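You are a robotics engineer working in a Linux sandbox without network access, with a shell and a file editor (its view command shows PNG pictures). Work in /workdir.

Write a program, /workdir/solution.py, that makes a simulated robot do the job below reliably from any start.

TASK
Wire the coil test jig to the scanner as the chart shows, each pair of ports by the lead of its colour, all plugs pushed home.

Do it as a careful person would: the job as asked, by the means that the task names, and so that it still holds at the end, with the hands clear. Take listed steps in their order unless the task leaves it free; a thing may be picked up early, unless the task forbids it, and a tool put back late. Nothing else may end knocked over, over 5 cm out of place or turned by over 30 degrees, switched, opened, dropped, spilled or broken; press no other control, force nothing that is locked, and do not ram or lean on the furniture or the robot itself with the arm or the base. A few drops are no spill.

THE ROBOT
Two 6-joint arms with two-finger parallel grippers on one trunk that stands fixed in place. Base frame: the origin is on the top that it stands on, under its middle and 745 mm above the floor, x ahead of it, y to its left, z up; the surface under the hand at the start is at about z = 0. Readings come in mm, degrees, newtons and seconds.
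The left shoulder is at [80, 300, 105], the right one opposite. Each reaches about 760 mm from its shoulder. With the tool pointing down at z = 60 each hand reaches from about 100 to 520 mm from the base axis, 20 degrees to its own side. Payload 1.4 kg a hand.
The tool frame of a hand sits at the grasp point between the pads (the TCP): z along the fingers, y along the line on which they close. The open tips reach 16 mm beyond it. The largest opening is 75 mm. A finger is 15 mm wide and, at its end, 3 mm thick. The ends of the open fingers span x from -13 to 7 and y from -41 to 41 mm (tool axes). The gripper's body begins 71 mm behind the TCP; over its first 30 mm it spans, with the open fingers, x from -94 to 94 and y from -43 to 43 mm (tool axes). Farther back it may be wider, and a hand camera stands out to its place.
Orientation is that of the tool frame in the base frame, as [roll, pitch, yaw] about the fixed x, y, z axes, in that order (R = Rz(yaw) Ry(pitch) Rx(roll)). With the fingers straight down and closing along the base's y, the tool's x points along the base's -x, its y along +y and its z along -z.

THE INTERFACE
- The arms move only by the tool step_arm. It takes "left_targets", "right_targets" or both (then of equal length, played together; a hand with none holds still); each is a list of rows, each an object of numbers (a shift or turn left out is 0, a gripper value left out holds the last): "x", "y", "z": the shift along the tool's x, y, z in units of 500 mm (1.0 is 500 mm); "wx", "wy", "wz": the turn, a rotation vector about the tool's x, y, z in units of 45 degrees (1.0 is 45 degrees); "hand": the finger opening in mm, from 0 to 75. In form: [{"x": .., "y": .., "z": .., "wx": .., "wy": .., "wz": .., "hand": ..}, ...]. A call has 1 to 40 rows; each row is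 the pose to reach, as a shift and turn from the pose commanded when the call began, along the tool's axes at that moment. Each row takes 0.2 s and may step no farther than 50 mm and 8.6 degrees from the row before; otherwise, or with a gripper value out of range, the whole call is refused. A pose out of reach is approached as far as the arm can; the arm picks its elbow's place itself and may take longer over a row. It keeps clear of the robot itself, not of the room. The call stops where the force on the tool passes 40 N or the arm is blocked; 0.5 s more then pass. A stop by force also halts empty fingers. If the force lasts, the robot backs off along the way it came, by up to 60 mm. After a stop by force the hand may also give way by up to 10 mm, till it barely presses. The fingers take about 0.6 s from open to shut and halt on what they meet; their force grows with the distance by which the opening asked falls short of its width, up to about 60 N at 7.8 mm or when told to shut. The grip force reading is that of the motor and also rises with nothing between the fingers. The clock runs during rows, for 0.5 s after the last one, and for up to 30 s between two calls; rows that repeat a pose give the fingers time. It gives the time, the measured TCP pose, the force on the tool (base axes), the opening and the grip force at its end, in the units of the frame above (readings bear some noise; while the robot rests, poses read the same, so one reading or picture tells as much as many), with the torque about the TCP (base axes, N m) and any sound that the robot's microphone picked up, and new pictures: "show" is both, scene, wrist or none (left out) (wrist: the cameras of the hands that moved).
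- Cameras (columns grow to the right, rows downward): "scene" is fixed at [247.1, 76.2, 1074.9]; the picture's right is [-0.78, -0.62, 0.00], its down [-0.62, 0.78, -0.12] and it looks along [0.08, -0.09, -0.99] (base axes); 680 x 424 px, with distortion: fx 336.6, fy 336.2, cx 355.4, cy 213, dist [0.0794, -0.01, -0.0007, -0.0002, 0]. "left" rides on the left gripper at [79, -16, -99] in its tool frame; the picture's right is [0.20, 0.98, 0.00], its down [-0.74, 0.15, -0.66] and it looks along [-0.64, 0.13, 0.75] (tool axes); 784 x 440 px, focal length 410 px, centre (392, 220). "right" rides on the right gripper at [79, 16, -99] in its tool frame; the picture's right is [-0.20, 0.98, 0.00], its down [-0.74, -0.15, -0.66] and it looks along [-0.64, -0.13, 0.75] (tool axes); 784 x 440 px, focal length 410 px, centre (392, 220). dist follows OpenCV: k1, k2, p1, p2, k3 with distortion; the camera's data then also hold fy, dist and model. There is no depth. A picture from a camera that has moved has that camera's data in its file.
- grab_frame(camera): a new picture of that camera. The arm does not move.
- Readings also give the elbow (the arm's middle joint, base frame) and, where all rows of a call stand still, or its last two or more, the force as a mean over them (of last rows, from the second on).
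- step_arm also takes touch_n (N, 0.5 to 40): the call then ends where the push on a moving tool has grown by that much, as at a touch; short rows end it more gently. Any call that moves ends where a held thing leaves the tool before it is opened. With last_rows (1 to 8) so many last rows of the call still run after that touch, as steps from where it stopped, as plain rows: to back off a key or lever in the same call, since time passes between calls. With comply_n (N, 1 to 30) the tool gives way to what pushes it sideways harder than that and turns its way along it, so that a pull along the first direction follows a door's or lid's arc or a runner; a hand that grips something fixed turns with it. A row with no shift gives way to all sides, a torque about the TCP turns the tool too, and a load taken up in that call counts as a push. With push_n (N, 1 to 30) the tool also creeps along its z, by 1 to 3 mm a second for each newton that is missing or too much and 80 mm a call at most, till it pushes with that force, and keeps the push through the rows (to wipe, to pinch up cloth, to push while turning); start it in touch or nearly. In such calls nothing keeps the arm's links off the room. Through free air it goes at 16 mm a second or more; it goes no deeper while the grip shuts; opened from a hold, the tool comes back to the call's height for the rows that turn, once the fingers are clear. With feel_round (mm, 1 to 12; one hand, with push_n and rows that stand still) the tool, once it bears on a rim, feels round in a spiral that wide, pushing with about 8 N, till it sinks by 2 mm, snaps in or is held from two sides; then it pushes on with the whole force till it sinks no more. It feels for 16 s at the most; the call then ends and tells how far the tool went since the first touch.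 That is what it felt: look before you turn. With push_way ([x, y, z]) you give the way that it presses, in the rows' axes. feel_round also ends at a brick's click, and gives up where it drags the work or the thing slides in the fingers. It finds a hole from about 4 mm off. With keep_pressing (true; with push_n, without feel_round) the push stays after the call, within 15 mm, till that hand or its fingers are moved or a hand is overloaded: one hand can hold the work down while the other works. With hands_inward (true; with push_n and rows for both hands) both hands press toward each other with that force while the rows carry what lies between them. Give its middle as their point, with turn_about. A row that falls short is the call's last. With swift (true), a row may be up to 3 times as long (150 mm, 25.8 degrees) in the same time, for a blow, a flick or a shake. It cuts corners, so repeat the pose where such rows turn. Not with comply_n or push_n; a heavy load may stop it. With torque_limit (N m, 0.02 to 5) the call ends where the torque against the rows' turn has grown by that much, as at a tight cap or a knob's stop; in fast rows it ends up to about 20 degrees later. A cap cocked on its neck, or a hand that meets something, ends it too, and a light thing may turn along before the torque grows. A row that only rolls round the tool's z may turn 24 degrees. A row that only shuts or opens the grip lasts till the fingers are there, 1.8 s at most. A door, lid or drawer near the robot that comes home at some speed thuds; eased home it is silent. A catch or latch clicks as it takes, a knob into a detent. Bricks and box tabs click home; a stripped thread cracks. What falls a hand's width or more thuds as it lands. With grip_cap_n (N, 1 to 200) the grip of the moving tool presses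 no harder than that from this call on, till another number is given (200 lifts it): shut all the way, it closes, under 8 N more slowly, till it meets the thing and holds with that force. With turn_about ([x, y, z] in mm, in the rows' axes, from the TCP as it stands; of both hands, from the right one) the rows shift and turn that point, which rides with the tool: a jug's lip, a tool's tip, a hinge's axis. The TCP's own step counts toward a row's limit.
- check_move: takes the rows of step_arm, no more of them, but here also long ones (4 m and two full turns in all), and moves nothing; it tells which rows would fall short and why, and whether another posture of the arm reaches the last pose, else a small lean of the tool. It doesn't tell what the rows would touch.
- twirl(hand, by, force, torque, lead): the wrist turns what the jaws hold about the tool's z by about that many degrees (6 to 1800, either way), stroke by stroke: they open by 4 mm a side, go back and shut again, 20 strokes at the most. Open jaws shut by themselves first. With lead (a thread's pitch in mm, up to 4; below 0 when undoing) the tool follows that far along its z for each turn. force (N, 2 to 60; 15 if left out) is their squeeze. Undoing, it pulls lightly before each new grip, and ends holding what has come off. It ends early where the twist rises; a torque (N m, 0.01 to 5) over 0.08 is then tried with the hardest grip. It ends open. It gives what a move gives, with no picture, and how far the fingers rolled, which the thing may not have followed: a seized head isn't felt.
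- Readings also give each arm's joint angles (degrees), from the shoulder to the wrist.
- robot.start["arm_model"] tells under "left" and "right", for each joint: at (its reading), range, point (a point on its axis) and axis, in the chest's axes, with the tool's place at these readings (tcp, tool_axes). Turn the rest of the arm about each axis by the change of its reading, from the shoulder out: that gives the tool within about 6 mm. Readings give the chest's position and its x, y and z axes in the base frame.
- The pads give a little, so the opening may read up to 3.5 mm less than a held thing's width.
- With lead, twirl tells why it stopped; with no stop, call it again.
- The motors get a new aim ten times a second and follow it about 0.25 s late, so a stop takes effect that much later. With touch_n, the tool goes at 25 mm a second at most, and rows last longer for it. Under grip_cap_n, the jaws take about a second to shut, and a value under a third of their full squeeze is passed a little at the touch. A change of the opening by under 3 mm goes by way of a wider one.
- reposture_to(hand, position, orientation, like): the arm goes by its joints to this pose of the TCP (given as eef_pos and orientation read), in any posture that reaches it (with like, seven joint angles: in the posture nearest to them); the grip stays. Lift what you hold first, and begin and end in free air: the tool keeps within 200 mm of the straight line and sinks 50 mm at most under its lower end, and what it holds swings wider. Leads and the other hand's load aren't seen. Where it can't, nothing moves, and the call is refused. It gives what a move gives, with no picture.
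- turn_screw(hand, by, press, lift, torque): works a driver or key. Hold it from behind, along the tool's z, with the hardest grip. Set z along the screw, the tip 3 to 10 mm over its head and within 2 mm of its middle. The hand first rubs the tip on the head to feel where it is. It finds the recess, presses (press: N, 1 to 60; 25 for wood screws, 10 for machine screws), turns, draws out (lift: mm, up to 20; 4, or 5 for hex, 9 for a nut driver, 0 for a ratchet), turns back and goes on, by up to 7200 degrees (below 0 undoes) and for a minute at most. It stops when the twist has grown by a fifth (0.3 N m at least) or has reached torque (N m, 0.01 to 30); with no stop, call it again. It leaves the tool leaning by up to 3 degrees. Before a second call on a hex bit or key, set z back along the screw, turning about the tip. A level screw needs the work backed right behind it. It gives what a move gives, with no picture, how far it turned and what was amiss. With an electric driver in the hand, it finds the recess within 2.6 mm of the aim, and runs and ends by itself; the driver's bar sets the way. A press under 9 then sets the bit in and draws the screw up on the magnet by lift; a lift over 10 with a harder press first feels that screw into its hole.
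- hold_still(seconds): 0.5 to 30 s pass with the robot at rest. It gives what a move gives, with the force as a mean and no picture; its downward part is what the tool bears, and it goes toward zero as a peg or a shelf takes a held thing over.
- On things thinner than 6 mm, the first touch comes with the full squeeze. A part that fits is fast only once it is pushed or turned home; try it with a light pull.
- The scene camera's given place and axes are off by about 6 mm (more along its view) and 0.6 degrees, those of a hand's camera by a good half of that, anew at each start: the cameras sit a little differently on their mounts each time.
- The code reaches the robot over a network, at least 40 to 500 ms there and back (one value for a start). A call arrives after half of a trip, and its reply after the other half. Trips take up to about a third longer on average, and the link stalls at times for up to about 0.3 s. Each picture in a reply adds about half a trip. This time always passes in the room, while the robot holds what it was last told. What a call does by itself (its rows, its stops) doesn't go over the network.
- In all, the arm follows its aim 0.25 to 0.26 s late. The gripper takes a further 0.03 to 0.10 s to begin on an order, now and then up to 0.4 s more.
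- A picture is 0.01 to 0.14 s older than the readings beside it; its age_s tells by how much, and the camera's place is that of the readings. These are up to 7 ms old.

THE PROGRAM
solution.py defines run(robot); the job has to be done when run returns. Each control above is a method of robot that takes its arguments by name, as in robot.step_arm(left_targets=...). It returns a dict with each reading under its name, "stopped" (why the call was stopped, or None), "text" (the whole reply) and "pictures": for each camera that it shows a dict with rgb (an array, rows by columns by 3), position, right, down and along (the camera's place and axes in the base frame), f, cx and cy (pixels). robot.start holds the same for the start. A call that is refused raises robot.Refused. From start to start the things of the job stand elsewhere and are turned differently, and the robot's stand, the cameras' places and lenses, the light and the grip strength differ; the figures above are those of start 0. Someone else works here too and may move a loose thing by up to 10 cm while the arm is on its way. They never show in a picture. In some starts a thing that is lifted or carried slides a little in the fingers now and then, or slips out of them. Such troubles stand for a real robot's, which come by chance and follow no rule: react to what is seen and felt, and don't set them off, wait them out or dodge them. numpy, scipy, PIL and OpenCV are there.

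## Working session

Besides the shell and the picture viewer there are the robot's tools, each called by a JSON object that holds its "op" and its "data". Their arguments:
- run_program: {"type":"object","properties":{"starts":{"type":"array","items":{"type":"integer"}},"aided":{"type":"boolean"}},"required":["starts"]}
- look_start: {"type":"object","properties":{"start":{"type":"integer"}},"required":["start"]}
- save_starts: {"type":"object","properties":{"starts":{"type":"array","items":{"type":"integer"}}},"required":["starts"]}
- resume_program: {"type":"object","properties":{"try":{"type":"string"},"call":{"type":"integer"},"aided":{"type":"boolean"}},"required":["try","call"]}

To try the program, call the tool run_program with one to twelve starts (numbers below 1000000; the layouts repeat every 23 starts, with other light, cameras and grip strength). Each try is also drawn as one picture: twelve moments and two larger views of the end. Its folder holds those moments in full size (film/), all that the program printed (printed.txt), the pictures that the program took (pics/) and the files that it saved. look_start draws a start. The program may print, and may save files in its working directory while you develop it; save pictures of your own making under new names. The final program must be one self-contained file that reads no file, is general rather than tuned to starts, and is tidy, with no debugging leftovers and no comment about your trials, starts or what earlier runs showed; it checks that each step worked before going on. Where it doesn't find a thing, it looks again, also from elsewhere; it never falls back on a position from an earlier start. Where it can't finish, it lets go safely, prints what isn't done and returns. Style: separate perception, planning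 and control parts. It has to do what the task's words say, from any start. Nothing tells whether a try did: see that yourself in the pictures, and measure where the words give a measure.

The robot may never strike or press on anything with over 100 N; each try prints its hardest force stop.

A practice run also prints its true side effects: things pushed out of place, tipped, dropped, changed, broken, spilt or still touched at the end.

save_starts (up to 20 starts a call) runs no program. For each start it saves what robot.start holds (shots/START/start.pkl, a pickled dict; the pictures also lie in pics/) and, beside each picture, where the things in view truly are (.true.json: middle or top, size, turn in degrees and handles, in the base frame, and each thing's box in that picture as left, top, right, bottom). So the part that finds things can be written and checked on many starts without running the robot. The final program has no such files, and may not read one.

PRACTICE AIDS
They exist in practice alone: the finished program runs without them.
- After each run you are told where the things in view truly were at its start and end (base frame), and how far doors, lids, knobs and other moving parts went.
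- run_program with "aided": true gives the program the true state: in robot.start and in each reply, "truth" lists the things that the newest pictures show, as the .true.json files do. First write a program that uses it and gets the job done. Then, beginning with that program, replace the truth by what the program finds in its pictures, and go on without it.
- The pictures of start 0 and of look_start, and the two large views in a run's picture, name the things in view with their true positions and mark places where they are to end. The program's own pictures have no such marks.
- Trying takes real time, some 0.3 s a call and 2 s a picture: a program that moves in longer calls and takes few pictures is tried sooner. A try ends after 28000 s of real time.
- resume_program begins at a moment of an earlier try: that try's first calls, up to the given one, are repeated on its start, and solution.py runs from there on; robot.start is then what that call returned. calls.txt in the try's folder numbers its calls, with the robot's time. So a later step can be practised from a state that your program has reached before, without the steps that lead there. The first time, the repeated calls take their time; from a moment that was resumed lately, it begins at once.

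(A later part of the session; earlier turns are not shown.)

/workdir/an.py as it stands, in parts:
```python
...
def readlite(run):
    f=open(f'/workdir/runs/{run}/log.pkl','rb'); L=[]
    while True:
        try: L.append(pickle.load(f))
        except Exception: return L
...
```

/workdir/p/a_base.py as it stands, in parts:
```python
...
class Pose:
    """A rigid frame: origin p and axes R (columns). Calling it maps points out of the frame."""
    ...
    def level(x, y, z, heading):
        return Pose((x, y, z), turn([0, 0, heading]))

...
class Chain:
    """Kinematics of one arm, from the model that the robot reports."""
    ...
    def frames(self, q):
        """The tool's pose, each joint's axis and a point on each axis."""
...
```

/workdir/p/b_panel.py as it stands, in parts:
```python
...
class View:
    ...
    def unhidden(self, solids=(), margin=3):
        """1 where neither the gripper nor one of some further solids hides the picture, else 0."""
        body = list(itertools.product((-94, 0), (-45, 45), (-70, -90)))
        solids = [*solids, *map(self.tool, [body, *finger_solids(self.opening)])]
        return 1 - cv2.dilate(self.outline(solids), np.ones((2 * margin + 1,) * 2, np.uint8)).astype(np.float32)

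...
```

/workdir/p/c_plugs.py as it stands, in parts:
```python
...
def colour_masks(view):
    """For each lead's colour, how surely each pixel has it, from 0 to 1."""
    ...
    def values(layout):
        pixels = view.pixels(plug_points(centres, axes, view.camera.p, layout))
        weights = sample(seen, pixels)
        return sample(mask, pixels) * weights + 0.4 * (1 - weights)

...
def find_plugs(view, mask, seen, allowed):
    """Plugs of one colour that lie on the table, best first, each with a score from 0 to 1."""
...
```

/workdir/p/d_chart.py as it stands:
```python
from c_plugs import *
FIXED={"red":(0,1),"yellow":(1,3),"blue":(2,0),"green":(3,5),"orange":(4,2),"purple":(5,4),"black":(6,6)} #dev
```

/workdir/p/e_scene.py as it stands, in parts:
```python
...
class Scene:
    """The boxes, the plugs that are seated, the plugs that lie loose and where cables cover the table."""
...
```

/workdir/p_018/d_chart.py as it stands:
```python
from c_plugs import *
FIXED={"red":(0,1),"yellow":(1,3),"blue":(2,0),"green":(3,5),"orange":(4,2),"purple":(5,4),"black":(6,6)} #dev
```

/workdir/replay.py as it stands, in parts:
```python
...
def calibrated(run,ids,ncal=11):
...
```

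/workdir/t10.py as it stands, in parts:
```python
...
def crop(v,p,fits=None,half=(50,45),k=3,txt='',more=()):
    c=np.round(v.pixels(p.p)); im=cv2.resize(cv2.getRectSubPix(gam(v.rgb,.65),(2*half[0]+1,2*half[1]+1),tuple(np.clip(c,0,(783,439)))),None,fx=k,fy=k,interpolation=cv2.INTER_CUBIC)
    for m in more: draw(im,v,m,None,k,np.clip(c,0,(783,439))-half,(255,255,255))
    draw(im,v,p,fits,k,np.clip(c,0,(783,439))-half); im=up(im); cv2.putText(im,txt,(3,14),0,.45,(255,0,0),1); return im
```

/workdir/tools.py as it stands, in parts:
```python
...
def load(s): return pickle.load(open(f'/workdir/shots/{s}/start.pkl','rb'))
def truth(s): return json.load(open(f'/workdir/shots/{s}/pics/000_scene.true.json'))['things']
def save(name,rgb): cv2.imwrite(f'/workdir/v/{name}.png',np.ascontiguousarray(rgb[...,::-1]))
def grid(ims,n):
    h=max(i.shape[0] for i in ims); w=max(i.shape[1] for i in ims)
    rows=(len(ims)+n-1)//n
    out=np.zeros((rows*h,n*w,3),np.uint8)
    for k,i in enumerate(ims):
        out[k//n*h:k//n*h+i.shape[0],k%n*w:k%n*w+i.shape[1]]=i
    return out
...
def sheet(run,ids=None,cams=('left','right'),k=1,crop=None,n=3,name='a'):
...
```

```bash
cd /workdir; cat ed.py ev.sh tx.py an.py replay.py tools.py u7.py u4.py; cat src/rec.py; ls runs | tail -30; df -h /workdir | tail -1
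```

```text
def edit(f,*pairs):
    s=open('/workdir/p/'+f).read()
    for a,b in pairs:
        if isinstance(a,tuple):
            i=s.index(a[0]); j=s.index(a[1],i) if a[1] else len(s); s=s[:i]+b+s[j:]
        else:
            assert s.count(a)==1,(a,s.count(a)); s=s.replace(a,b)
    open('/workdir/p/'+f,'w').write(s)
#!/bin/bash
# events of a run
for r in "$@"; do echo "== $r"; grep -E "${P:-step|SEATED|TROUBLE|MISSED|!!|no plan|Stopped|NOT|lag|in port|draw back|UNSEAT|Trace|Error}" runs/$r/dev.txt | sed -E 's/np.float64//g; s/array//g; s/ +/ /g; s/None //g; s/\[ /[/g; s/ \]/]/g; s/; the commanded pose.*//' | cut -c1-${W:-125}; done
from an import *
run=sys.argv[1]; L=readlite(run)
skip=('left_','right_','chest','clock')
for i in range(int(sys.argv[2]),int(sys.argv[3])+1):
    if i>=len(L): break
    n,k,r=L[i]
    hs=[h for h in HANDS if h+'_targets' in k] or HANDS
    print(i,n,[(h[0],len(k.get(h+'_targets',[])),np.round(r[h+'_eef_pos']).tolist(),np.round(r[h+'_joint angles']).astype(int).tolist(),np.round(r[h+'_contact_force']).tolist(),r[h+'_grip_width']) for h in hs if h+'_eef_pos' in r],r.get('stopped'),[l[:260] for l in r.get('text','').split('\n') if not l.startswith(skip) and 'pics/' not in l and 'truth' not in l and l.strip()][:3])
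from dev import *
import pickle
def readlite(run):
    f=open(f'/workdir/runs/{run}/log.pkl','rb'); L=[]
    while True:
        try: L.append(pickle.load(f))
        except Exception: return L
def moves(run):
    L=readlite(run); st=L[0][2]; out=[]
    ch={h:Chain(st['arm_model'][h],np.array(st['chest position'])) for h in HANDS}
    cmd={h:rpose(st,h) for h in HANDS}
    Q=lambda r,h: ch[h].inverse(rpose(r,h),np.array(r[h+'_joint angles'])[ch[h].used])
    last=st
    for i,(n,k,r) in enumerate(L):
        if n=='reposture_to': cmd[k['hand']]=Pose(k['position'],Rotation.from_euler('xyz',k['orientation'],degrees=True).as_matrix())
        if n=='step_arm':
            for h in HANDS:
                rows=k.get(h+'_targets')
                if rows:
                    P=[cmd[h]@Pose(np.array([w['x'],w['y'],w['z']])*500,turn(np.array([w['wx'],w['wy'],w['wz']])*45)) for w in rows]
                    q0,q1=Q(last,h),Q(r,h)
                    if q0 is not None and q1 is not None:
                        aims=[ch[h].inverse(p,q1) for p in P[-5:]]
                        if all(a is not None for a in aims): out.append(dict(i=i,h=h,n=len(rows),q0=q0,q1=q1,aims=aims,z=r[h+'_eef_pos'][2],x=r[h+'_eef_pos'][0],w=r[h+'_grip_width'],F=r[h+'_contact_force']))
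                    cmd[h]=P[-1]
        if 'left_eef_pos' in r: last=r
    return out
if __name__=='__main__':
    np.set_printoptions(precision=2,floatmode='fixed',sign=' ')
    run,a,b=sys.argv[1],int(sys.argv[2]),int(sys.argv[3])
    for m in moves(run):
        if a<=m['i']<=b and m['n']>=4:
            A=m['aims']; print(m['i'],m['h'][0],'%2d'%m['n'],'aim-q0',A[-2]-m['q0'] if m['n']<6 else '','moved',m['q1']-m['q0'] if m['n']<6 else np.sign(A[-2]-A[-1]),'aim-q1',A[-2]-m['q1'],'neutral-q1',A[-1]-m['q1'])
"""calibrated views of a run"""
from t10 import *
from e_scene import *
import os,pickle
def calibrated(run,ids,ncal=11):
    f=f'/workdir/runs/{run}/cal.pkl'
    if not os.path.exists(f):
        V,M,L=views(run,range(1,ncal+1)); vs=[V[k] for k in sorted(V)]; P={}
        discover_panels(P,vs[4:]); calibrate(P,vs)
        for p in P.values(): p.first_sighting=None
        pickle.dump(({h:M[h].errors for h in HANDS},P),open(f,'wb'))
    e,P=pickle.load(open(f,'rb'))
    V,M,L=views(run,ids)
    for h in HANDS: M[h].set_errors(e[h])
    for v in V.values(): v.place()
    return V,M,P,L
import pickle, json, numpy as np, cv2
def load(s): return pickle.load(open(f'/workdir/shots/{s}/start.pkl','rb'))
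def truth(s): return json.load(open(f'/workdir/shots/{s}/pics/000_scene.true.json'))['things']
def save(name,rgb): cv2.imwrite(f'/workdir/v/{name}.png',np.ascontiguousarray(rgb[...,::-1]))
def grid(ims,n):
    h=max(i.shape[0] for i in ims); w=max(i.shape[1] for i in ims)
    rows=(len(ims)+n-1)//n
    out=np.zeros((rows*h,n*w,3),np.uint8)
    for k,i in enumerate(ims):
        out[k//n*h:k//n*h+i.shape[0],k%n*w:k%n*w+i.shape[1]]=i
    return out
def pic(run,n,c):
    im=cv2.imread(f'/workdir/runs/{run}/pics/{n:03d}_{c}.png')[...,::-1]
    return im if c=='scene' else im[::-1,::-1]
def zoom(im,x0,y0,x1,y1,k): return cv2.resize(np.ascontiguousarray(im[y0:y1,x0:x1]),None,fx=k,fy=k,interpolation=cv2.INTER_CUBIC)
def gam(im,g=0.6): return (255*(im/255.)**g).astype(np.uint8)
import sys; sys.path.insert(0,'/workdir/src')
from rec import read
def sheet(run,ids=None,cams=('left','right'),k=1,crop=None,n=3,name='a'):
    L=read(run,ids); ims=[]
    for i,(nm,kw,o) in enumerate(L):
        if ids is not None and i not in ids: continue
        for c,p in (o.get('pictures') or {}).items():
            if c in cams and (i or ids):
                im=p['rgb'] if c=='scene' else p['rgb'][::-1,::-1]
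                if crop: im=im[crop[1]:crop[3],crop[0]:crop[2]]
                im=cv2.resize(np.ascontiguousarray(im),None,fx=k,fy=k,interpolation=cv2.INTER_AREA if k<1 else cv2.INTER_CUBIC); cv2.putText(im,f'{i}{c[0]}',(5,20),0,.7,(255,0,255),2); ims.append(im)
    save(name,grid(ims,n))
from replay import *
from i_job import *
from u4 import top
import time,re
np.set_printoptions(precision=1)
class R: 
    class Refused(Exception): pass
ims=[]
for run,seated in (('018_start21',[('purple','jig'),('purple','scanner'),('red','jig'),('red','scanner')]),('018_start12',[('yellow','jig'),('yellow','scanner'),('purple','jig')])):
    ids=[int(m) for m in re.findall(r'#(\d+) \w loose',open(f'runs/{run}/dev.txt').read())]
    ids=[ids[-1]] if '21' in run else [i for i in ids if i<200][-1:]
    V,M,P,L=calibrated(run,ids); r=R(); r.start=L[0][2]; A={h:Arm(r,h) for h in HANDS}
    sc=Scene(); sc.panels=P; sc.wiring={c:dict(jig=a,scanner=b) for c,(a,b) in FIXED.items()}; sc.seated=set(seated)
    PL={h:Planner(A[h],sc) for h in HANDS}; S=Strategy(PL,sc)
    for h in HANDS: A[h].model.set_errors(M[h].errors); A[h].q=V[ids[0],h].q
    t=time.time(); sc.survey(list(V.values())); print(run,'survey',time.time()-t)
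    im=gam(top(V.values(),1.5),.8).copy(); px=lambda p:(int((450-p[1])*1.5),int((520-p[0])*1.5))
    for c,p in S.ranked_plugs():
        t=time.time(); st=S.plan(c,p); t1=time.time(); sc2=S.by_cable(c,p); t2=time.time()
        if st: w=PL[st.hand].route(PL[st.hand].look_pose(p.p,p.heading)); n=len(A[st.hand].poses_for(A[st.hand].aims_for(w)))
        print('  ',c,p.p[:2],round(p.heading),'crowd %.1f'%crowding(sc,c,p),st and (st.hand,st.box,st.by_cable,st.stage and (st.stage.p[:2],round(st.stage.heading))),len(w),'%.2f %.2f'%(t1-t,t2-t1))
        if sc2:
            g=(sc2.plug@sc2.grip)(TOE); cv2.circle(im,px(g),5,(255,0,255),2); cv2.line(im,px(g),px(sc2.plug.p),(255,0,255),1); cv2.arrowedLine(im,px(sc2.stage([-25,0,0])),px(sc2.stage([25,0,0])),(0,255,255),2); cv2.line(im,px(p.p),px(sc2.stage.p),(0,0,0),1)
    ims.append(im)
save('a',grid(ims,1))
from replay import *
import re
def top(vs,k=1.6):
    out=np.zeros((int(400*k),int(900*k),3),np.float32); W=np.zeros(out.shape[:2],np.float32)+1e-6
    for v in vs:
        a=([520,450,3.],[0,-1/k,0],[-1/k,0,0],out.shape[1::-1])
        im=v.sheet(v.rgb,*a).astype(np.float32); m=v.sheet(v.unhidden(),*a)
        r,c=np.mgrid[:out.shape[0],:out.shape[1]]/k
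        d=np.hypot(520-r-v.camera.p[0],450-c-v.camera.p[1]); w=m*np.exp(-d/15)*1e8
        out+=im*w[...,None]; W+=w
    return (out/W[...,None]).astype(np.uint8)
if __name__=='__main__':
  ims=[]
  for run in sys.argv[1:]:
    ids=[int(m) for m in re.findall(r'#(\d+) \w loose',open(f'runs/{run}/dev.txt').read())]
    i=ids[-1]
    V,M,P,L=calibrated(run,[i]); ims.append(gam(top(V.values(),1.5),.8))
  save('a',grid(ims,1))
import pickle, numpy as np
np.set_printoptions(suppress=True,linewidth=200)
class Rec:
    """Development only: records every call and reply."""
    def __init__(s,robot):
        s._r=robot; s.start=robot.start; s.Refused=robot.Refused; s.f=open('log.pkl','wb'); s.n=0; s.put('start',{},robot.start)
    def put(s,name,k,o):
        import cv2
        o=dict(o)
        if o.get('pictures'): o['pictures']={c:{**p,'rgb':cv2.imencode('.png',p['rgb'])[1]} for c,p in o['pictures'].items()}
        pickle.dump((name,k,o),s.f); s.f.flush(); s.n+=1
    def __getattr__(s,name):
        def call(**k):
            o=getattr(s._r,name)(**k); s.put(name,k,o); return o
        return call
def read(run,ids=None):
    import cv2
    f=open(f'/workdir/runs/{run}/log.pkl','rb'); L=[]
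    while True:
        try: n,k,o=pickle.load(f)
        except Exception: return L
        if ids is not None and len(L) and len(L) not in ids: o['pictures']=None
        for p in (o.get('pictures') or {}).values(): p['rgb']=cv2.imdecode(p['rgb'],-1)
        L.append((n,k,o))
013_start4
014_start4
015_start0
015_start1
015_start10
015_start12
015_start14
015_start16
015_start19
015_start2
015_start21
015_start3
015_start5
015_start7
016_start0
016_start10
016_start16
016_start2
017_start0
017_start12
017_start2
017_start21
018_start0
018_start12
018_start2
018_start21
019_start0
019_start12
019_start2
019_start21
/dev/vda        252G  3.8G   78G   5% /
```

View /workdir/start0/pics/000_scene.png

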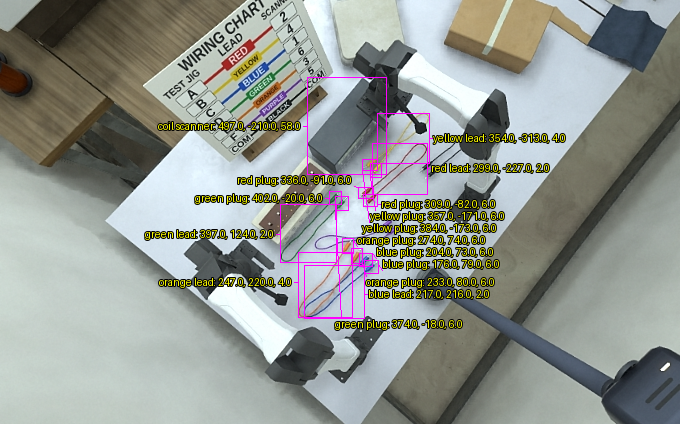

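```bash
cd /workdir; export OMP_NUM_THREADS=1; cat dev.py t10.py; python -c "
from tools import *
sheet('019_start0',[6,7,8,9,10],k=0.62,n=4)"; ./ev.sh 019_start12
```

```text
import sys; sys.path[:0]=['/workdir/p','/workdir']
from tools import *
from a_base import *
import b_panel
np.set_printoptions(suppress=True,linewidth=220,precision=2)
SURV=[0,1,2,3,5,7,10,12,14,16,19,21]
def rpose(r,h): return Pose(r[h+'_eef_pos'],Rotation.from_euler('xyz',r[h+'_orientation'],degrees=True).as_matrix())
def views(run,ids=None,models=None):
    L=read(run,ids); st=L[0][2]; V={}
    if 'arm_model' not in st: st['arm_model']=load(int(run.split('start')[1])%23)['arm_model']
    if models is None:
        models={}
        for h in HANDS:
            p=st['pictures'][h]; C=Pose(p['position'],Rotation.from_matrix(np.array([p['right'],p['down'],p['along']]).T).as_matrix())
            models[h]=ArmModel(Chain(st['arm_model'][h],np.array([0,0,105.])),rpose(st,h).inv()@C)
    for i,(n,k,r) in enumerate(L):
        if 'left_eef_pos' in r: last=r
        if ids is not None and i not in ids: continue
        for h,p in (r.get('pictures') or {}).items():
            if h in HANDS:
                m=models[h]; q=m.chain.inverse(rpose(last,h),np.array(last[h+'_joint angles'])[m.chain.used])
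                V[i,h]=b_panel.View(p,m,q,last[h+'_grip_width'])
    return V,models,L
def up(im): return np.ascontiguousarray(im[::-1,::-1])
def survey(s,run=None,ids=None):
    import pickle
    e,P=pickle.load(open('/workdir/cal.pkl','rb'))[s]
    V,M,L=views(run or f'015_start{s}',ids)
    for h in HANDS: M[h].set_errors(e[h])
    for v in V.values(): v.place()
    return V,M,P
from dev import *
from c_plugs import *
def draw(im,v,p,fits=None,k=1,o=(0,0),col=(255,0,255)):
    px=(v.pixels(plug_points(p.p,p.R[:,0],v.camera.p,plug_outline())[0])-o+.5)*k-.5
    for i,q in enumerate(px): cv2.circle(im,tuple(np.round(q*8).astype(int)),8,col if fits is None or fits[i] else (0,255,255),-1,cv2.LINE_AA,3)
def crop(v,p,fits=None,half=(50,45),k=3,txt='',more=()):
    c=np.round(v.pixels(p.p)); im=cv2.resize(cv2.getRectSubPix(gam(v.rgb,.65),(2*half[0]+1,2*half[1]+1),tuple(np.clip(c,0,(783,439)))),None,fx=k,fy=k,interpolation=cv2.INTER_CUBIC)
    for m in more: draw(im,v,m,None,k,np.clip(c,0,(783,439))-half,(255,255,255))
    draw(im,v,p,fits,k,np.clip(c,0,(783,439))-half); im=up(im); cv2.putText(im,txt,(3,14),0,.45,(255,0,0),1); return im
== 019_start12
 40.6 #12 r step right yellow [366.2 -79. 5.9] 54.3 scanner crowd 0.023505967 [-13. 0. 9.4]
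 72.4 #32 r MISSED [0. 0.] False
 89.6 #48 r SEATED yellow scanner
 98.1 #50 r TROUBLE not there yellow [357.4 -51.8 6.2]
 104.8 #52 r TROUBLE not there yellow [340.8 -61.9 6.1]
 112.6 #55 l step left green [401.1 238.9 5.5] -87.3 (([300., 80.]), -75) crowd 0.26021495 [-3.3 -4.4 13.5]
 !! stopped in row 3 (left hand): the force on the tool passed its limit at 40 N (the readings are from after the stop)
 119.6 #59 l TROUBLE a move was stopped: stopped in row 3 (left hand): the force on the tool passed its limit at 40 N (the re
 130.7 #63 r step right red [345.4 111.8 5.5] 79.4 scanner crowd 0.051112406 [-13. 0. 9.4]
 155.5 #78 r MISSED [0. 0.] False
 173.9 #93 r SEATED red scanner
 196.4 #98 l step left red [375.6 105.1 5.6] 80.4 (([360., 240.]), 75) crowd 0.00077231607 [-2. -0. 9.4]
 225.3 #110 l step right red [359. 239. 5.9] 77.6 (([300., 180.]), 0) crowd 0.32407305 [-13. 0. 9.4]
 !! [('right hand out of reach, approached as far as the arm can', "row 4 (row 4: the arm would meet the robot's body; short 
 !! [('right hand out of reach, approached as far as the arm can', "row 5 (row 5: the arm would meet the robot's body; short 
 250.8 #123 r TROUBLE a move fell short
 lag 10 True
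 lag 13 True
 282.1 #133 l step left yellow [378.9 -140.4 5.6] -16.9 jig crowd 0.024470244 [-13. 0. 9.4]
 324.0 #162 l SEATED yellow jig
 334.1 #164 l step left red [357.4 236.1 5.8] 48.7 jig crowd 3.443789 [-13. 0. 9.4]
 344.8 #170 l draw back
 lag 9 False
 348.5 #172 l TROUBLE another cable is caught in the fingers
```

View /workdir/v/a.png

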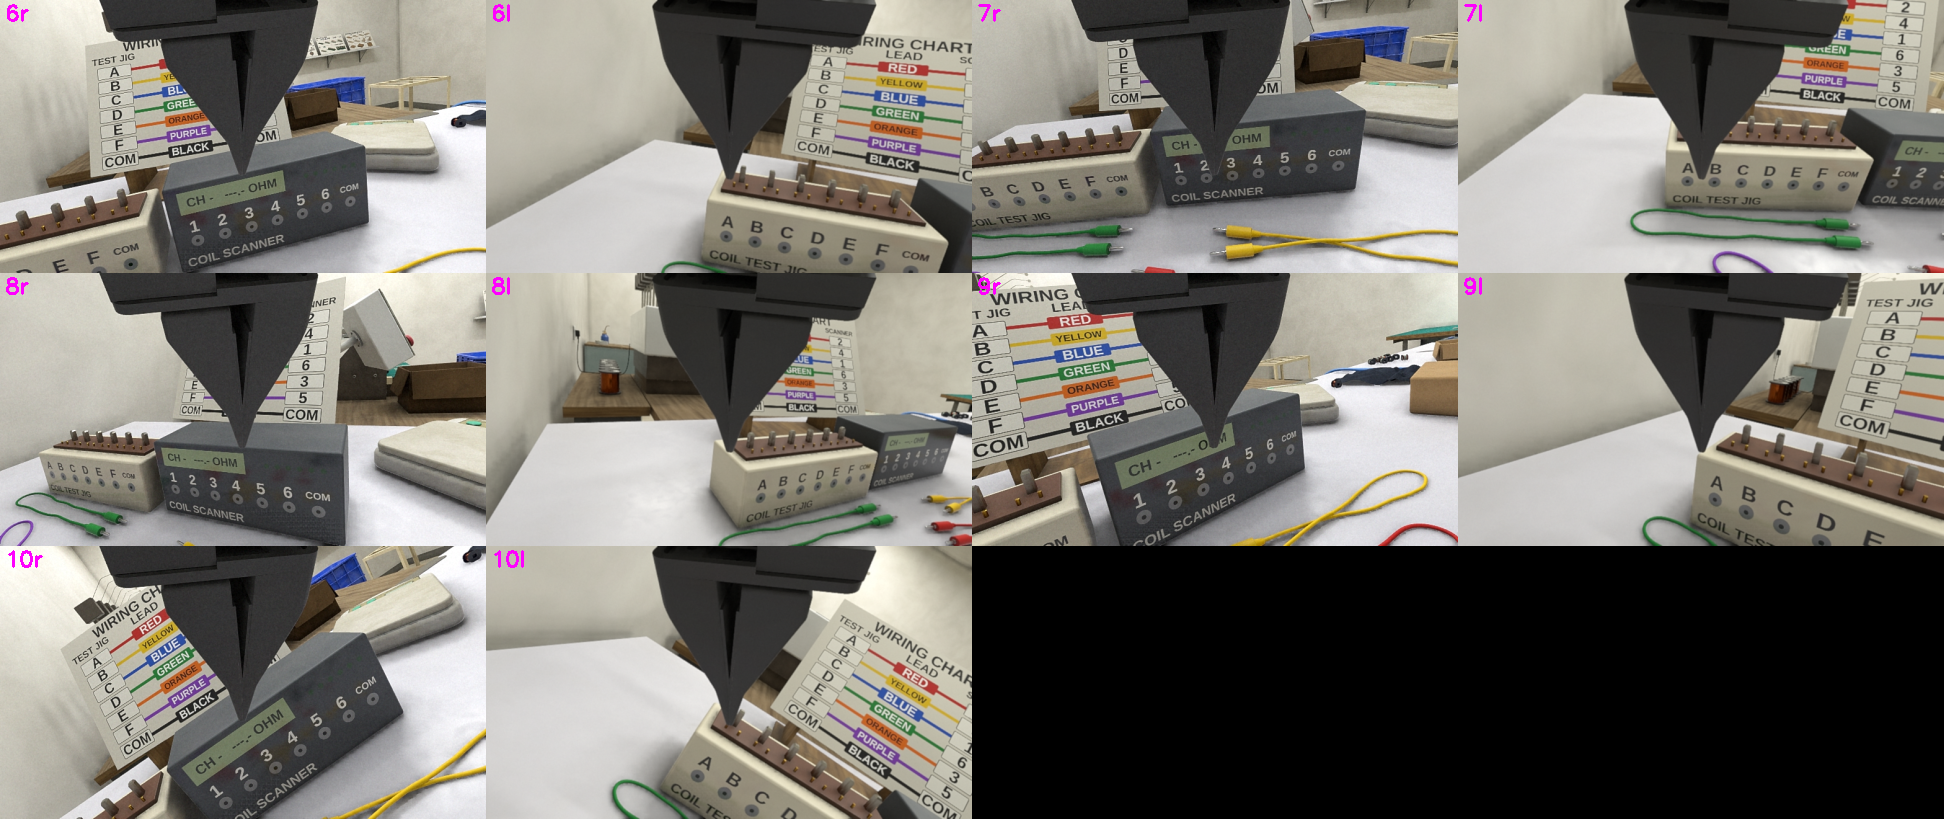

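```bash
cd /workdir; export OMP_NUM_THREADS=1; python tx.py 019_start12 110 123 | cut -c1-330; for r in 0 2 21; do ./ev.sh 019_start$r; done
```

```text
110 step_arm [('l', 13, [272.0, 307.0, 155.0], [8, -12, 0, 108, 84, 87, -82], [-1.0, 0.0, 0.0], 75.1), ('r', 13, [275.0, -296.0, 154.0], [7, -11, 0, 107, 83, 83, -82], [-1.0, -0.0, -2.0], 75.1)] None ["left joints allow a turn about the tool's z of: [30.0, -220.0]", "right joints allow a turn about the tool's z of: [220.0, -30.0
111 step_arm [('l', 8, [250.0, 394.0, 157.0], [-17, -10, 0, 106, 86, 87, -84], [0.0, -0.0, -0.0], 75.1)] None ["left joints allow a turn about the tool's z of: [30.0, -220.0]", 'stops so far: 1, the hardest at 40 N']
112 step_arm [('r', 22, [352.0, 226.0, 44.0], [58, 46, 0, 69, 18, 74, -13], [-1.0, -1.0, -1.0], 24.1)] None ["right joints allow a turn about the tool's z of: [130.0, -100.0]", 'stops so far: 1, the hardest at 40 N']
113 step_arm [('r', 4, [349.0, 232.0, 37.0], [58, 47, 0, 69, 16, 76, -11], [0.0, 0.0, 1.0], 24.1)] None ["right joints allow a turn about the tool's z of: [130.0, -100.0]", 'stops so far: 1, the hardest at 40 N']
114 step_arm [('r', 4, [348.0, 231.0, 34.0], [58, 47, 0, 70, 16, 76, -10], [-0.0, 0.0, 0.0], 24.1)] None ["right joints allow a turn about the tool's z of: [130.0, -110.0]", 'stops so far: 1, the hardest at 40 N']
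115 step_arm [('r', 4, [348.0, 230.0, 25.0], [58, 48, 0, 70, 16, 76, -10], [-1.0, 0.0, 0.0], 24.1)] None ["right joints allow a turn about the tool's z of: [130.0, -110.0]", 'stops so far: 1, the hardest at 40 N']
116 step_arm [('r', 4, [348.0, 230.0, 25.0], [58, 48, 0, 70, 16, 76, -10], [1.0, 0.0, 1.0], 11.0)] None ["right joints allow a turn about the tool's z of: [130.0, -110.0]", 'stops so far: 1, the hardest at 40 N']
117 step_arm [('r', 6, [347.0, 228.0, 53.0], [58, 46, 0, 66, 22, 76, -10], [-2.0, -3.0, -1.0], 11.0)] None ["right joints allow a turn about the tool's z of: [130.0, -110.0]", 'stops so far: 1, the hardest at 40 N']
118 step_arm [('r', 8, [314.0, 214.0, 89.0], [64, 54, 0, 36, 57, 94, 18], [3.0, 4.0, 1.0], 11.0)] None ["right joints allow a turn about the tool's z of: [100.0, -140.0]", 'stops so far: 1, the hardest at 40 N']
119 step_arm [('r', 7, [225.0, 182.0, 87.0], [79, 51, 0, 42, 75, 129, 70], [-0.0, 7.0, 1.0], 11.0)] None ["right joints allow a turn about the tool's z of: [40.0, -20.0]", 'stops so far: 1, the hardest at 40 N']
120 step_arm [('r', 7, [196.0, 170.0, 60.0], [84, 48, 0, 55, 72, 135, 82], [0.0, 4.0, 4.0], 11.0)] None ["right hand out of reach, approached as far as the arm can: row 4 (row 4: the arm would meet the robot's body; short by 31.0 mm and 2.0 degrees)", "right joints allow a turn about the tool's z of: [10.0, -10.0]", 'stops so fa
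121 reposture_to [('l', 0, [250.0, 395.0, 157.0], [-17, -10, 0, 106, 86, 87, -84], [0.0, -0.0, -0.0], 75.1), ('r', 0, [196.0, 170.0, 60.0], [84, 48, 0, 55, 72, 135, 82], [-0.0, 0.0, 2.0], 11.0)] None ['stops so far: 1, the hardest at 40 N']
122 step_arm [('r', 8, [199.0, 172.0, 62.0], [84, 49, 0, 54, 73, 135, 83], [-1.0, 4.0, 5.0], 11.0)] None ["right hand out of reach, approached as far as the arm can: row 5 (row 5: the arm would meet the robot's body; short by 29.0 mm and 2.0 degrees)", "right joints allow a turn about the tool's z of: [10.0, -20.0]", 'stops so f
123 reposture_to [('l', 0, [250.0, 395.0, 158.0], [-17, -10, 0, 106, 86, 87, -84], [0.0, -1.0, -0.0], 75.1), ('r', 0, [198.0, 172.0, 62.0], [84, 49, 0, 54, 72, 135, 82], [0.0, -1.0, 1.0], 11.0)] None ['stops so far: 1, the hardest at 40 N']
== 019_start0
 45.6 #13 r step right yellow [362.2 -173.1 6.2] 92.4 scanner crowd 0.04381571 [-13. 0. 9.4]
 88.8 #40 r SEATED yellow scanner
 109.0 #45 r step left yellow [389.3 -172. 6.1] 66.0 (([280., -80.]), 75) crowd 0.00019691486 [3.3 4.4 13.5]
 lag 14 True
 146.8 #61 r step right yellow [276.1 -74.4 6.2] 91.2 jig crowd 0.08646834 [-13. 0. 9.4]
 179.7 #80 r MISSED [0. 0.] False
 199.2 #94 r SEATED yellow jig
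 207.8 #96 r step right red [341.4 -92.1 5.7] 77.5 scanner crowd 0.07951006 [-13. 0. 9.4]
 244.1 #118 r SEATED red scanner
 251.7 #120 r step right red [315.4 -78.2 5.7] 73.4 (([360., -80.]), -15) crowd 0.004632308 [-13. 0. 9.4]
 lag 11 True
 lag 12 False
 302.6 #138 l step left red [354.6 -76. 5.5] -9.3 jig crowd 0.00085120223 [-13. 0. 9.4]
 339.3 #161 l SEATED red jig
== 019_start2
 43.1 #13 l step left purple [304.9 77.6 5.8] -93.3 jig crowd 0.07251879 [-13. 0. 9.4]
 75.0 #34 l MISSED [0. 0.] False
 92.0 #51 l SEATED purple jig
 102.8 #54 l step left purple [319.9 -20.7 5.6] -101.3 (([280., -40.]), 15) crowd 0.042196568 [-3.3 0. 10.3]
 138.1 #69 r step right purple [282.9 -45.7 6.1] 23.5 scanner crowd 0.043767508 [-13. 0. 9.4]
 !! stopped in row 3 (right hand): the force on the tool passed its limit at 40 N (the readings are from after the stop)
 144.6 #73 r TROUBLE a move was stopped: stopped in row 3 (right hand): the force on the tool passed its limit at 40 N (the r
 153.9 #75 r step right purple [282.6 -45.5 6.1] 23.5 (([320., 0.]), 15) CABLE crowd 0.06756609 [-35.8 0. 8.8]
 !! stopped in row 3 (right hand): the force on the tool passed its limit at 40 N (the readings are from after the stop)
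 159.7 #79 r TROUBLE a move was stopped: stopped in row 3 (right hand): the force on the tool passed its limit at 40 N (the r
 169.3 #81 r step right purple [283. -46.1 6.1] 23.3 scanner crowd 0.0704478 [-13. 0. 9.4]
 200.7 #105 r SEATED purple scanner
 207.8 #107 r step right yellow [352.3 -79.5 6.1] 102.5 (([280., 140.]), 100) crowd 0.105258584 [-3.3 0. 10.3]
 240.7 #122 r step right yellow [276.3 124.2 6.3] 100.2 scanner crowd 0.012672918 [-13. 0. 9.4]
 274.3 #146 r SEATED yellow scanner
 284.1 #149 r step right yellow [262.5 5.2 6.3] 100.7 jig crowd 0.45681807 [-15. 0. 9.4]
 297.1 #157 r draw back
 327.7 #178 r SEATED yellow jig
 336.2 #180 l step left orange [245.4 11.8 5.8] -96.1 jig crowd 0.0004653008 [-13. 0. 9.4]
 !! stopped in row 4 (left hand): the force on the tool passed its limit at 40 N (the readings are from after the stop)
 342.6 #184 l TROUBLE a move was stopped: stopped in row 4 (left hand): the force on the tool passed its limit at 40 N (the r
== 019_start21
 48.8 #13 r step right red [373.2 -80.8 5.9] 93.6 scanner crowd 0.054212082 [-13. 0. 9.4]
 87.5 #36 r SEATED red scanner
 95.6 #38 r step right red [344.6 -87.6 5.9] 90.6 (([360., -40.]), -15) crowd 0.04541401 [-13. 0. 9.4]
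 138.7 #54 l step left red [365.9 -37.8 5.7] 2.4 jig crowd 0.085517295 [-13. 0. 9.4]
 177.3 #79 l SEATED red jig
 185.9 #81 l step left purple [387.3 20.3 6.] -95.1 (([240., -80.]), -100) crowd 0.059086137 [-3.3 0. 10.3]
 214.9 #94 r step right yellow [345.7 -294.2 6.2] 86.2 scanner crowd 0.6736253 [-13. 0. 9.4]
 251.7 #115 r SEATED yellow scanner
 259.6 #117 r step right yellow [393. -300.5 6.1] 47.4 (([360., -140.]), 50) crowd 0.012644253 [-13. 4.1 12.7]
 268.2 #121 r draw back
 292.3 #131 r step right yellow [347.3 -157.1 6.2] 58.9 jig crowd 0.255777 [-13. 0. 9.4]
 300.6 #135 r draw back
 339.3 #159 r SEATED yellow jig
```

```bash
cd /workdir; export OMP_NUM_THREADS=1; cat > w1.py <<'E'
from replay import *
import c_plugs
V,M,P,L=calibrated('019_start12',[49,50,51,52])
sc=Scene(); sc.panels=P
from d_chart import FIXED
sc.wiring={c:dict(jig=a,scanner=b) for c,(a,b) in FIXED.items()}; sc.seated={('yellow','scanner')}
ims=[]
for k,v in V.items():
    m=colour_masks(v)
    f=find_plugs(v,m['yellow'],v.unhidden(),lambda p:np.ones(len(p),bool))
    print(k,[(p.p.round(0),round(p.heading),round(float(s),2)) for p,s in f])
    p=Pose.level(350,-60,6.2,0)
    ims.append(crop(v,f[0][0] if f else p,half=(110,80),k=2,txt=str(k)))
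save('a',grid(ims,3))
E
python w1.py
```

```text
(49, 'right') [(array([358., -52.,   6.]), 69, 0.66), (array([235., -37.,   6.]), -42, 0.38)]
(49, 'left') [(array([340., -60.,   6.]), 80, 0.64), (array([760., -65.,   6.]), -85, 0.48), (array([706.,  49.,   6.]), -8, 0.4), (array([235., -38.,   6.]), -56, 0.4), (array([443., -84.,   6.]), 137, 0.35)]
(50, 'right') [(array([349., -66.,   6.]), -103, 0.52)]
(51, 'right') [(array([358., -52.,   6.]), 68, 0.66), (array([236., -38.,   6.]), -41, 0.45)]
(51, 'left') [(array([341., -61.,   6.]), 83, 0.58), (array([746., -52.,   6.]), 149, 0.44), (array([675.,  51.,   6.]), 170, 0.41), (array([235., -38.,   6.]), -58, 0.37), (array([444., -84.,   6.]), 140, 0.37)]
(52, 'right') [(array([509.,  31.,   6.]), 11, 0.69), (array([346., -63.,   6.]), 59, 0.53), (array([254., -40.,   6.]), -9, 0.22)]
```

View /workdir/v/a.png

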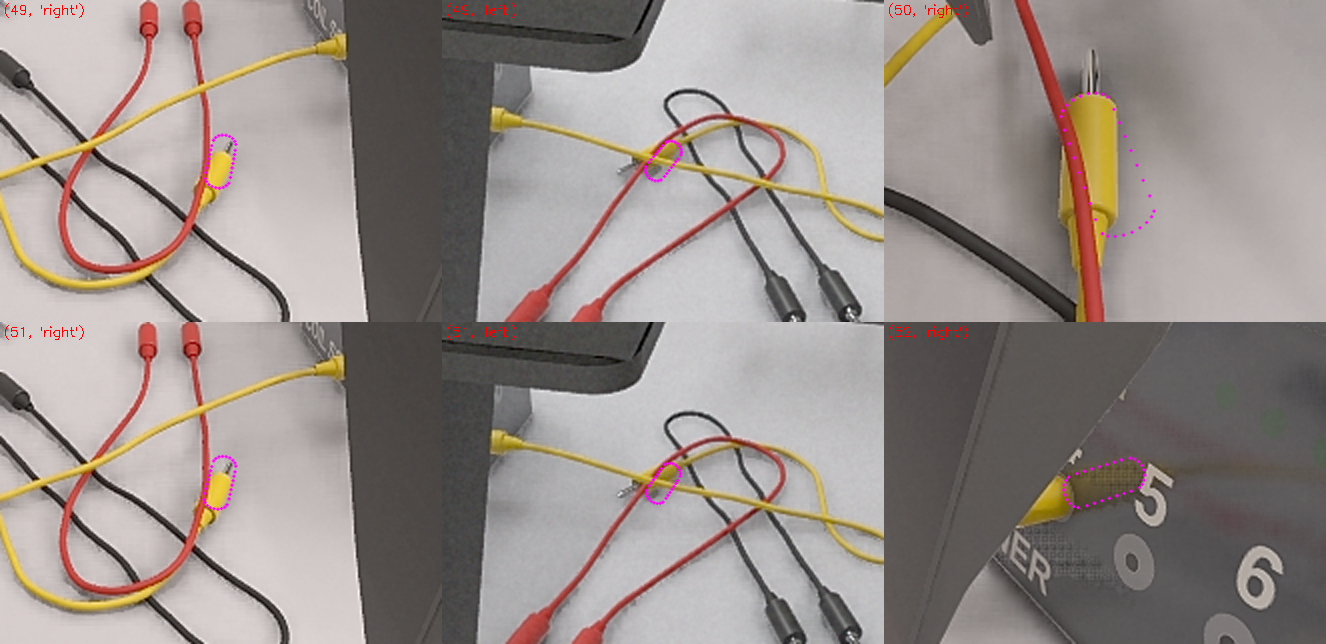

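```bash
cd /workdir; export OMP_NUM_THREADS=1; cat > w2.py <<'E'
from an import *
import glob
for s in range(23):
    t=truth(s); print(s,[(x['name'],np.round(x.get('middle',x.get('top'))).tolist(),x.get('size'),x.get('turn')) for x in t if 'plug' not in x['name'] and 'lead' not in x['name']], sum('plug' in x['name'] for x in t))
L=readlite('019_start12'); st=L[0][2]; ch=Chain(st['arm_model']['right'],np.array(st['chest position']))
for i in (119,120,122):
    r=L[i][2]; q=np.array(r['right_joint angles'])[ch.used]; T,ax,pts=ch.frames(q); print(pts.round(0).tolist(),np.linalg.norm(np.linspace(pts[2],pts[3],30)[:,:2],axis=1).min(), T.p, T.R[:,2])
E
python w2.py | cut -c1-260; python - <<'E'
import json; print(json.load(open('/workdir/shots/0/pics/000_scene.true.json'))['things'][:2])
E
```

```text
[{'name': 'coil scanner', 'centre': [497.0, -210.0, 58.0], 'size': [260.0, 105.0, 115.0], 'yaw': -90.0, 'tilt': 0, 'foot_top_z': [0.0, 115.0], 'box': [307, 77, 386, 174]}, {'name': 'red lead', 'centre': [299.0, -227.0, 2.0], 'corners': [[306.0, -108.0, 6.0], [271.0, -326.0, 2.0], [295.0, -331.0, 2.0], [331.0, -116.0, 6.0]], 'top_z': 6.0, 'box': [372, 143, 427, 194]}]AttributeError: 'NoneType' object has no attribute 'rint'

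The above exception was the direct cause of the following exception:

Traceback (most recent call last):
  File "/workdir/w2.py", line 4, in <module>
    t=truth(s); print(s,[(x['name'],np.round(x.get('middle',x.get('top'))).tolist(),x.get('size'),x.get('turn')) for x in t if 'plug' not in x['name'] and 'lead' not in x['name']], sum('plug' in x['name'] for x in t))
                                    ~~~~~~~~^^^^^^^^^^^^^^^^^^^^^^^^^^^^^^
TypeError: loop of ufunc does not support argument 0 of type NoneType which has no callable rint method
```

```bash
cd /workdir; export OMP_NUM_THREADS=1; cat > w2.py <<'E'
from an import *
import glob
for s in range(23):
    T={}
    for f in glob.glob(f'shots/{s}/pics/*.true.json'):
        for x in json.load(open(f))['things']: T[x['name'],tuple(x['centre'])]=x
    print(s,[(x['name'][-7:],[int(v) for v in x['centre']]) for x in T.values() if 'plug' not in x['name'] and 'lead' not in x['name']], ' '.join('%s(%d,%d)'%(x['name'][:2],*x['centre'][:2]) for x in T.values() if 'plug' in x['name']))
L=readlite('019_start12'); st=L[0][2]; ch=Chain(st['arm_model']['right'],np.array(st['chest position']))
for i in (119,120,122):
    r=L[i][2]; q=np.array(r['right_joint angles'])[ch.used]; T,ax,pts=ch.frames(q); print(pts.round(0).tolist(),np.linalg.norm(np.linspace(pts[2],pts[3],30)[:,:2],axis=1).min(), T.p, T.R[:,2])
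E
python w2.py | cut -c1-260
```

```text
0 [('scanner', [497, -210, 58])] re(309,-82) re(336,-91) ye(357,-171) ye(384,-173) bl(204,73) bl(176,79) gr(402,-20) gr(374,-18) or(274,74) or(233,80)
1 [('scanner', [497, -210, 58])] re(260,-84) re(289,-83) ye(379,-213) ye(406,-204) bl(190,-53) bl(165,-66) gr(391,-31) gr(364,-22) or(275,23) or(246,26)
2 [('scanner', [497, -210, 58])] re(253,-103) re(280,-97) ye(332,-83) ye(360,-77) bl(156,-14) bl(129,-4) gr(411,48) gr(379,50) or(257,-11) or(229,-20)
3 [('scanner', [498, -160, 58])] re(380,-48) re(407,-51) ye(352,-122) ye(376,-136) bl(261,1) bl(231,-7) gr(372,29) gr(344,29) or(165,26) or(147,27)
4 [('scanner', [497, -60, 58])] re(310,89) re(335,102) ye(357,-68) ye(380,-84) bl(164,137) bl(143,159) gr(412,136) gr(384,137) or(271,175) or(242,177)
5 [('scanner', [497, -110, 58])] re(302,20) re(325,37) ye(364,-69) ye(392,-70) bl(191,21) bl(166,33) gr(415,198) gr(387,203) or(256,117) or(228,113)
6 [('scanner', [497, -110, 58])] re(279,-13) re(304,0) ye(372,-154) ye(404,-144) bl(223,24) bl(196,32) gr(330,72) gr(302,77) or(271,164) or(244,155)
7 [('scanner', [497, -210, 58])] ye(336,-276) ye(362,-264) bl(166,-80) bl(139,-73) gr(397,-41) gr(372,-55) or(251,25) or(229,17)
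8 [('scanner', [497, -210, 58])] re(289,-144) re(313,-131) ye(332,-257) ye(357,-244) bl(135,-9) bl(107,-4) gr(361,-28) gr(332,-29) or(235,3) or(208,13)
9 [('scanner', [498, -210, 58])] re(289,-63) re(316,-70) ye(345,-228) ye(370,-241) bl(139,-74) bl(111,-70) gr(392,40) gr(364,40) or(199,33) or(173,30)
10 [('scanner', [497, -110, 58])] re(342,-28) re(370,-29) ye(362,-215) ye(389,-216) bl(297,39) bl(263,33) gr(373,50) gr(353,57) or(176,85) or(148,82)
11 [('scanner', [497, -110, 58])] re(339,11) re(367,13) ye(326,-165) ye(354,-159) bl(185,151) bl(162,167) gr(397,103) gr(369,105) or(252,53) or(226,41)
12 [('scanner', [497, -10, 58])] re(341,119) re(369,114) ye(343,-56) ye(365,-72) bl(242,176) bl(216,164) gr(392,240) gr(364,240) or(278,254) or(249,255)
13 [('scanner', [497, -110, 58])] re(283,13) re(306,-3) ye(364,-204) ye(389,-191) bl(154,113) bl(129,125) gr(400,87) gr(373,80) or(258,127) or(230,125)
14 [('scanner', [497, -10, 58])] re(302,110) re(328,102) ye(347,27) ye(372,20) bl(251,187) bl(224,186) gr(392,240) gr(364,240) or(192,195) or(164,201)
15 [('scanner', [497, -160, 58])] re(293,-56) re(319,-66) ye(385,-100) ye(413,-100) bl(182,32) bl(155,43) gr(386,16) gr(358,18) or(289,185) or(262,183)
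16 [('scanner', [497, -110, 58])] re(280,32) re(305,20) ye(390,-163) ye(418,-162) bl(202,34) bl(178,49) gr(395,90) gr(367,89) or(284,229) or(256,227)
17 [('scanner', [497, -110, 58])] re(324,5) re(351,9) ye(341,-198) ye(369,-200) bl(196,74) bl(173,91) gr(402,119) gr(374,121) or(274,171) or(246,166)
18 [('scanner', [497, -110, 58])] re(284,1) re(308,-13) ye(372,-61) ye(396,-77) bl(225,93) bl(200,105) gr(401,88) gr(375,77) or(275,219) or(249,221)
19 [('scanner', [497, -110, 58])] re(387,-205) re(414,-211) ye(370,-118) ye(396,-109) bl(262,3) bl(240,19) gr(384,72) gr(361,55) or(247,132) or(219,133)
20 [('scanner', [497, -110, 58])] re(352,-10) re(379,-2) ye(386,-156) ye(411,-143) bl(292,32) bl(265,31) gr(392,140) gr(364,140) or(201,80) or(180,87)
21 [('scanner', [498, -210, 58])] re(351,-84) re(379,-83) ye(349,-293) ye(381,-296) bl(111,-80) bl(83,-83) gr(319,-37) gr(291,-36) or(234,-21) or(206,-22)
22 [('scanner', [497, -110, 58])] re(288,-12) re(314,-3) ye(368,-210) ye(393,-224) bl(211,26) bl(183,29) gr(401,73) gr(372,70) or(252,144) or(227,131)
[[60.0, -300.0, 64.0], [64.0, -280.0, 105.0], [102.0, -78.0, 270.0], [149.0, 166.0, 314.0], [159.0, 218.0, 250.0], [174.0, 181.0, 215.0]] 114.93881914617548 [224.73 181.98  86.33] [ 0.64  0.03 -0.77]
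[[60.0, -300.0, 64.0], [62.0, -280.0, 105.0], [83.0, -84.0, 280.0], [110.0, 167.0, 282.0], [115.0, 212.0, 211.0], [135.0, 172.0, 183.0]] 91.38144804076776 [196.14 169.5   59.45] [ 0.7  -0.02 -0.71]
[[60.0, -300.0, 64.0], [62.0, -280.0, 105.0], [83.0, -82.0, 278.0], [111.0, 169.0, 284.0], [116.0, 214.0, 213.0], [136.0, 174.0, 185.0]] 91.84924094103917 [198.57 172.22  61.63] [ 0.71 -0.02 -0.7 ]
```

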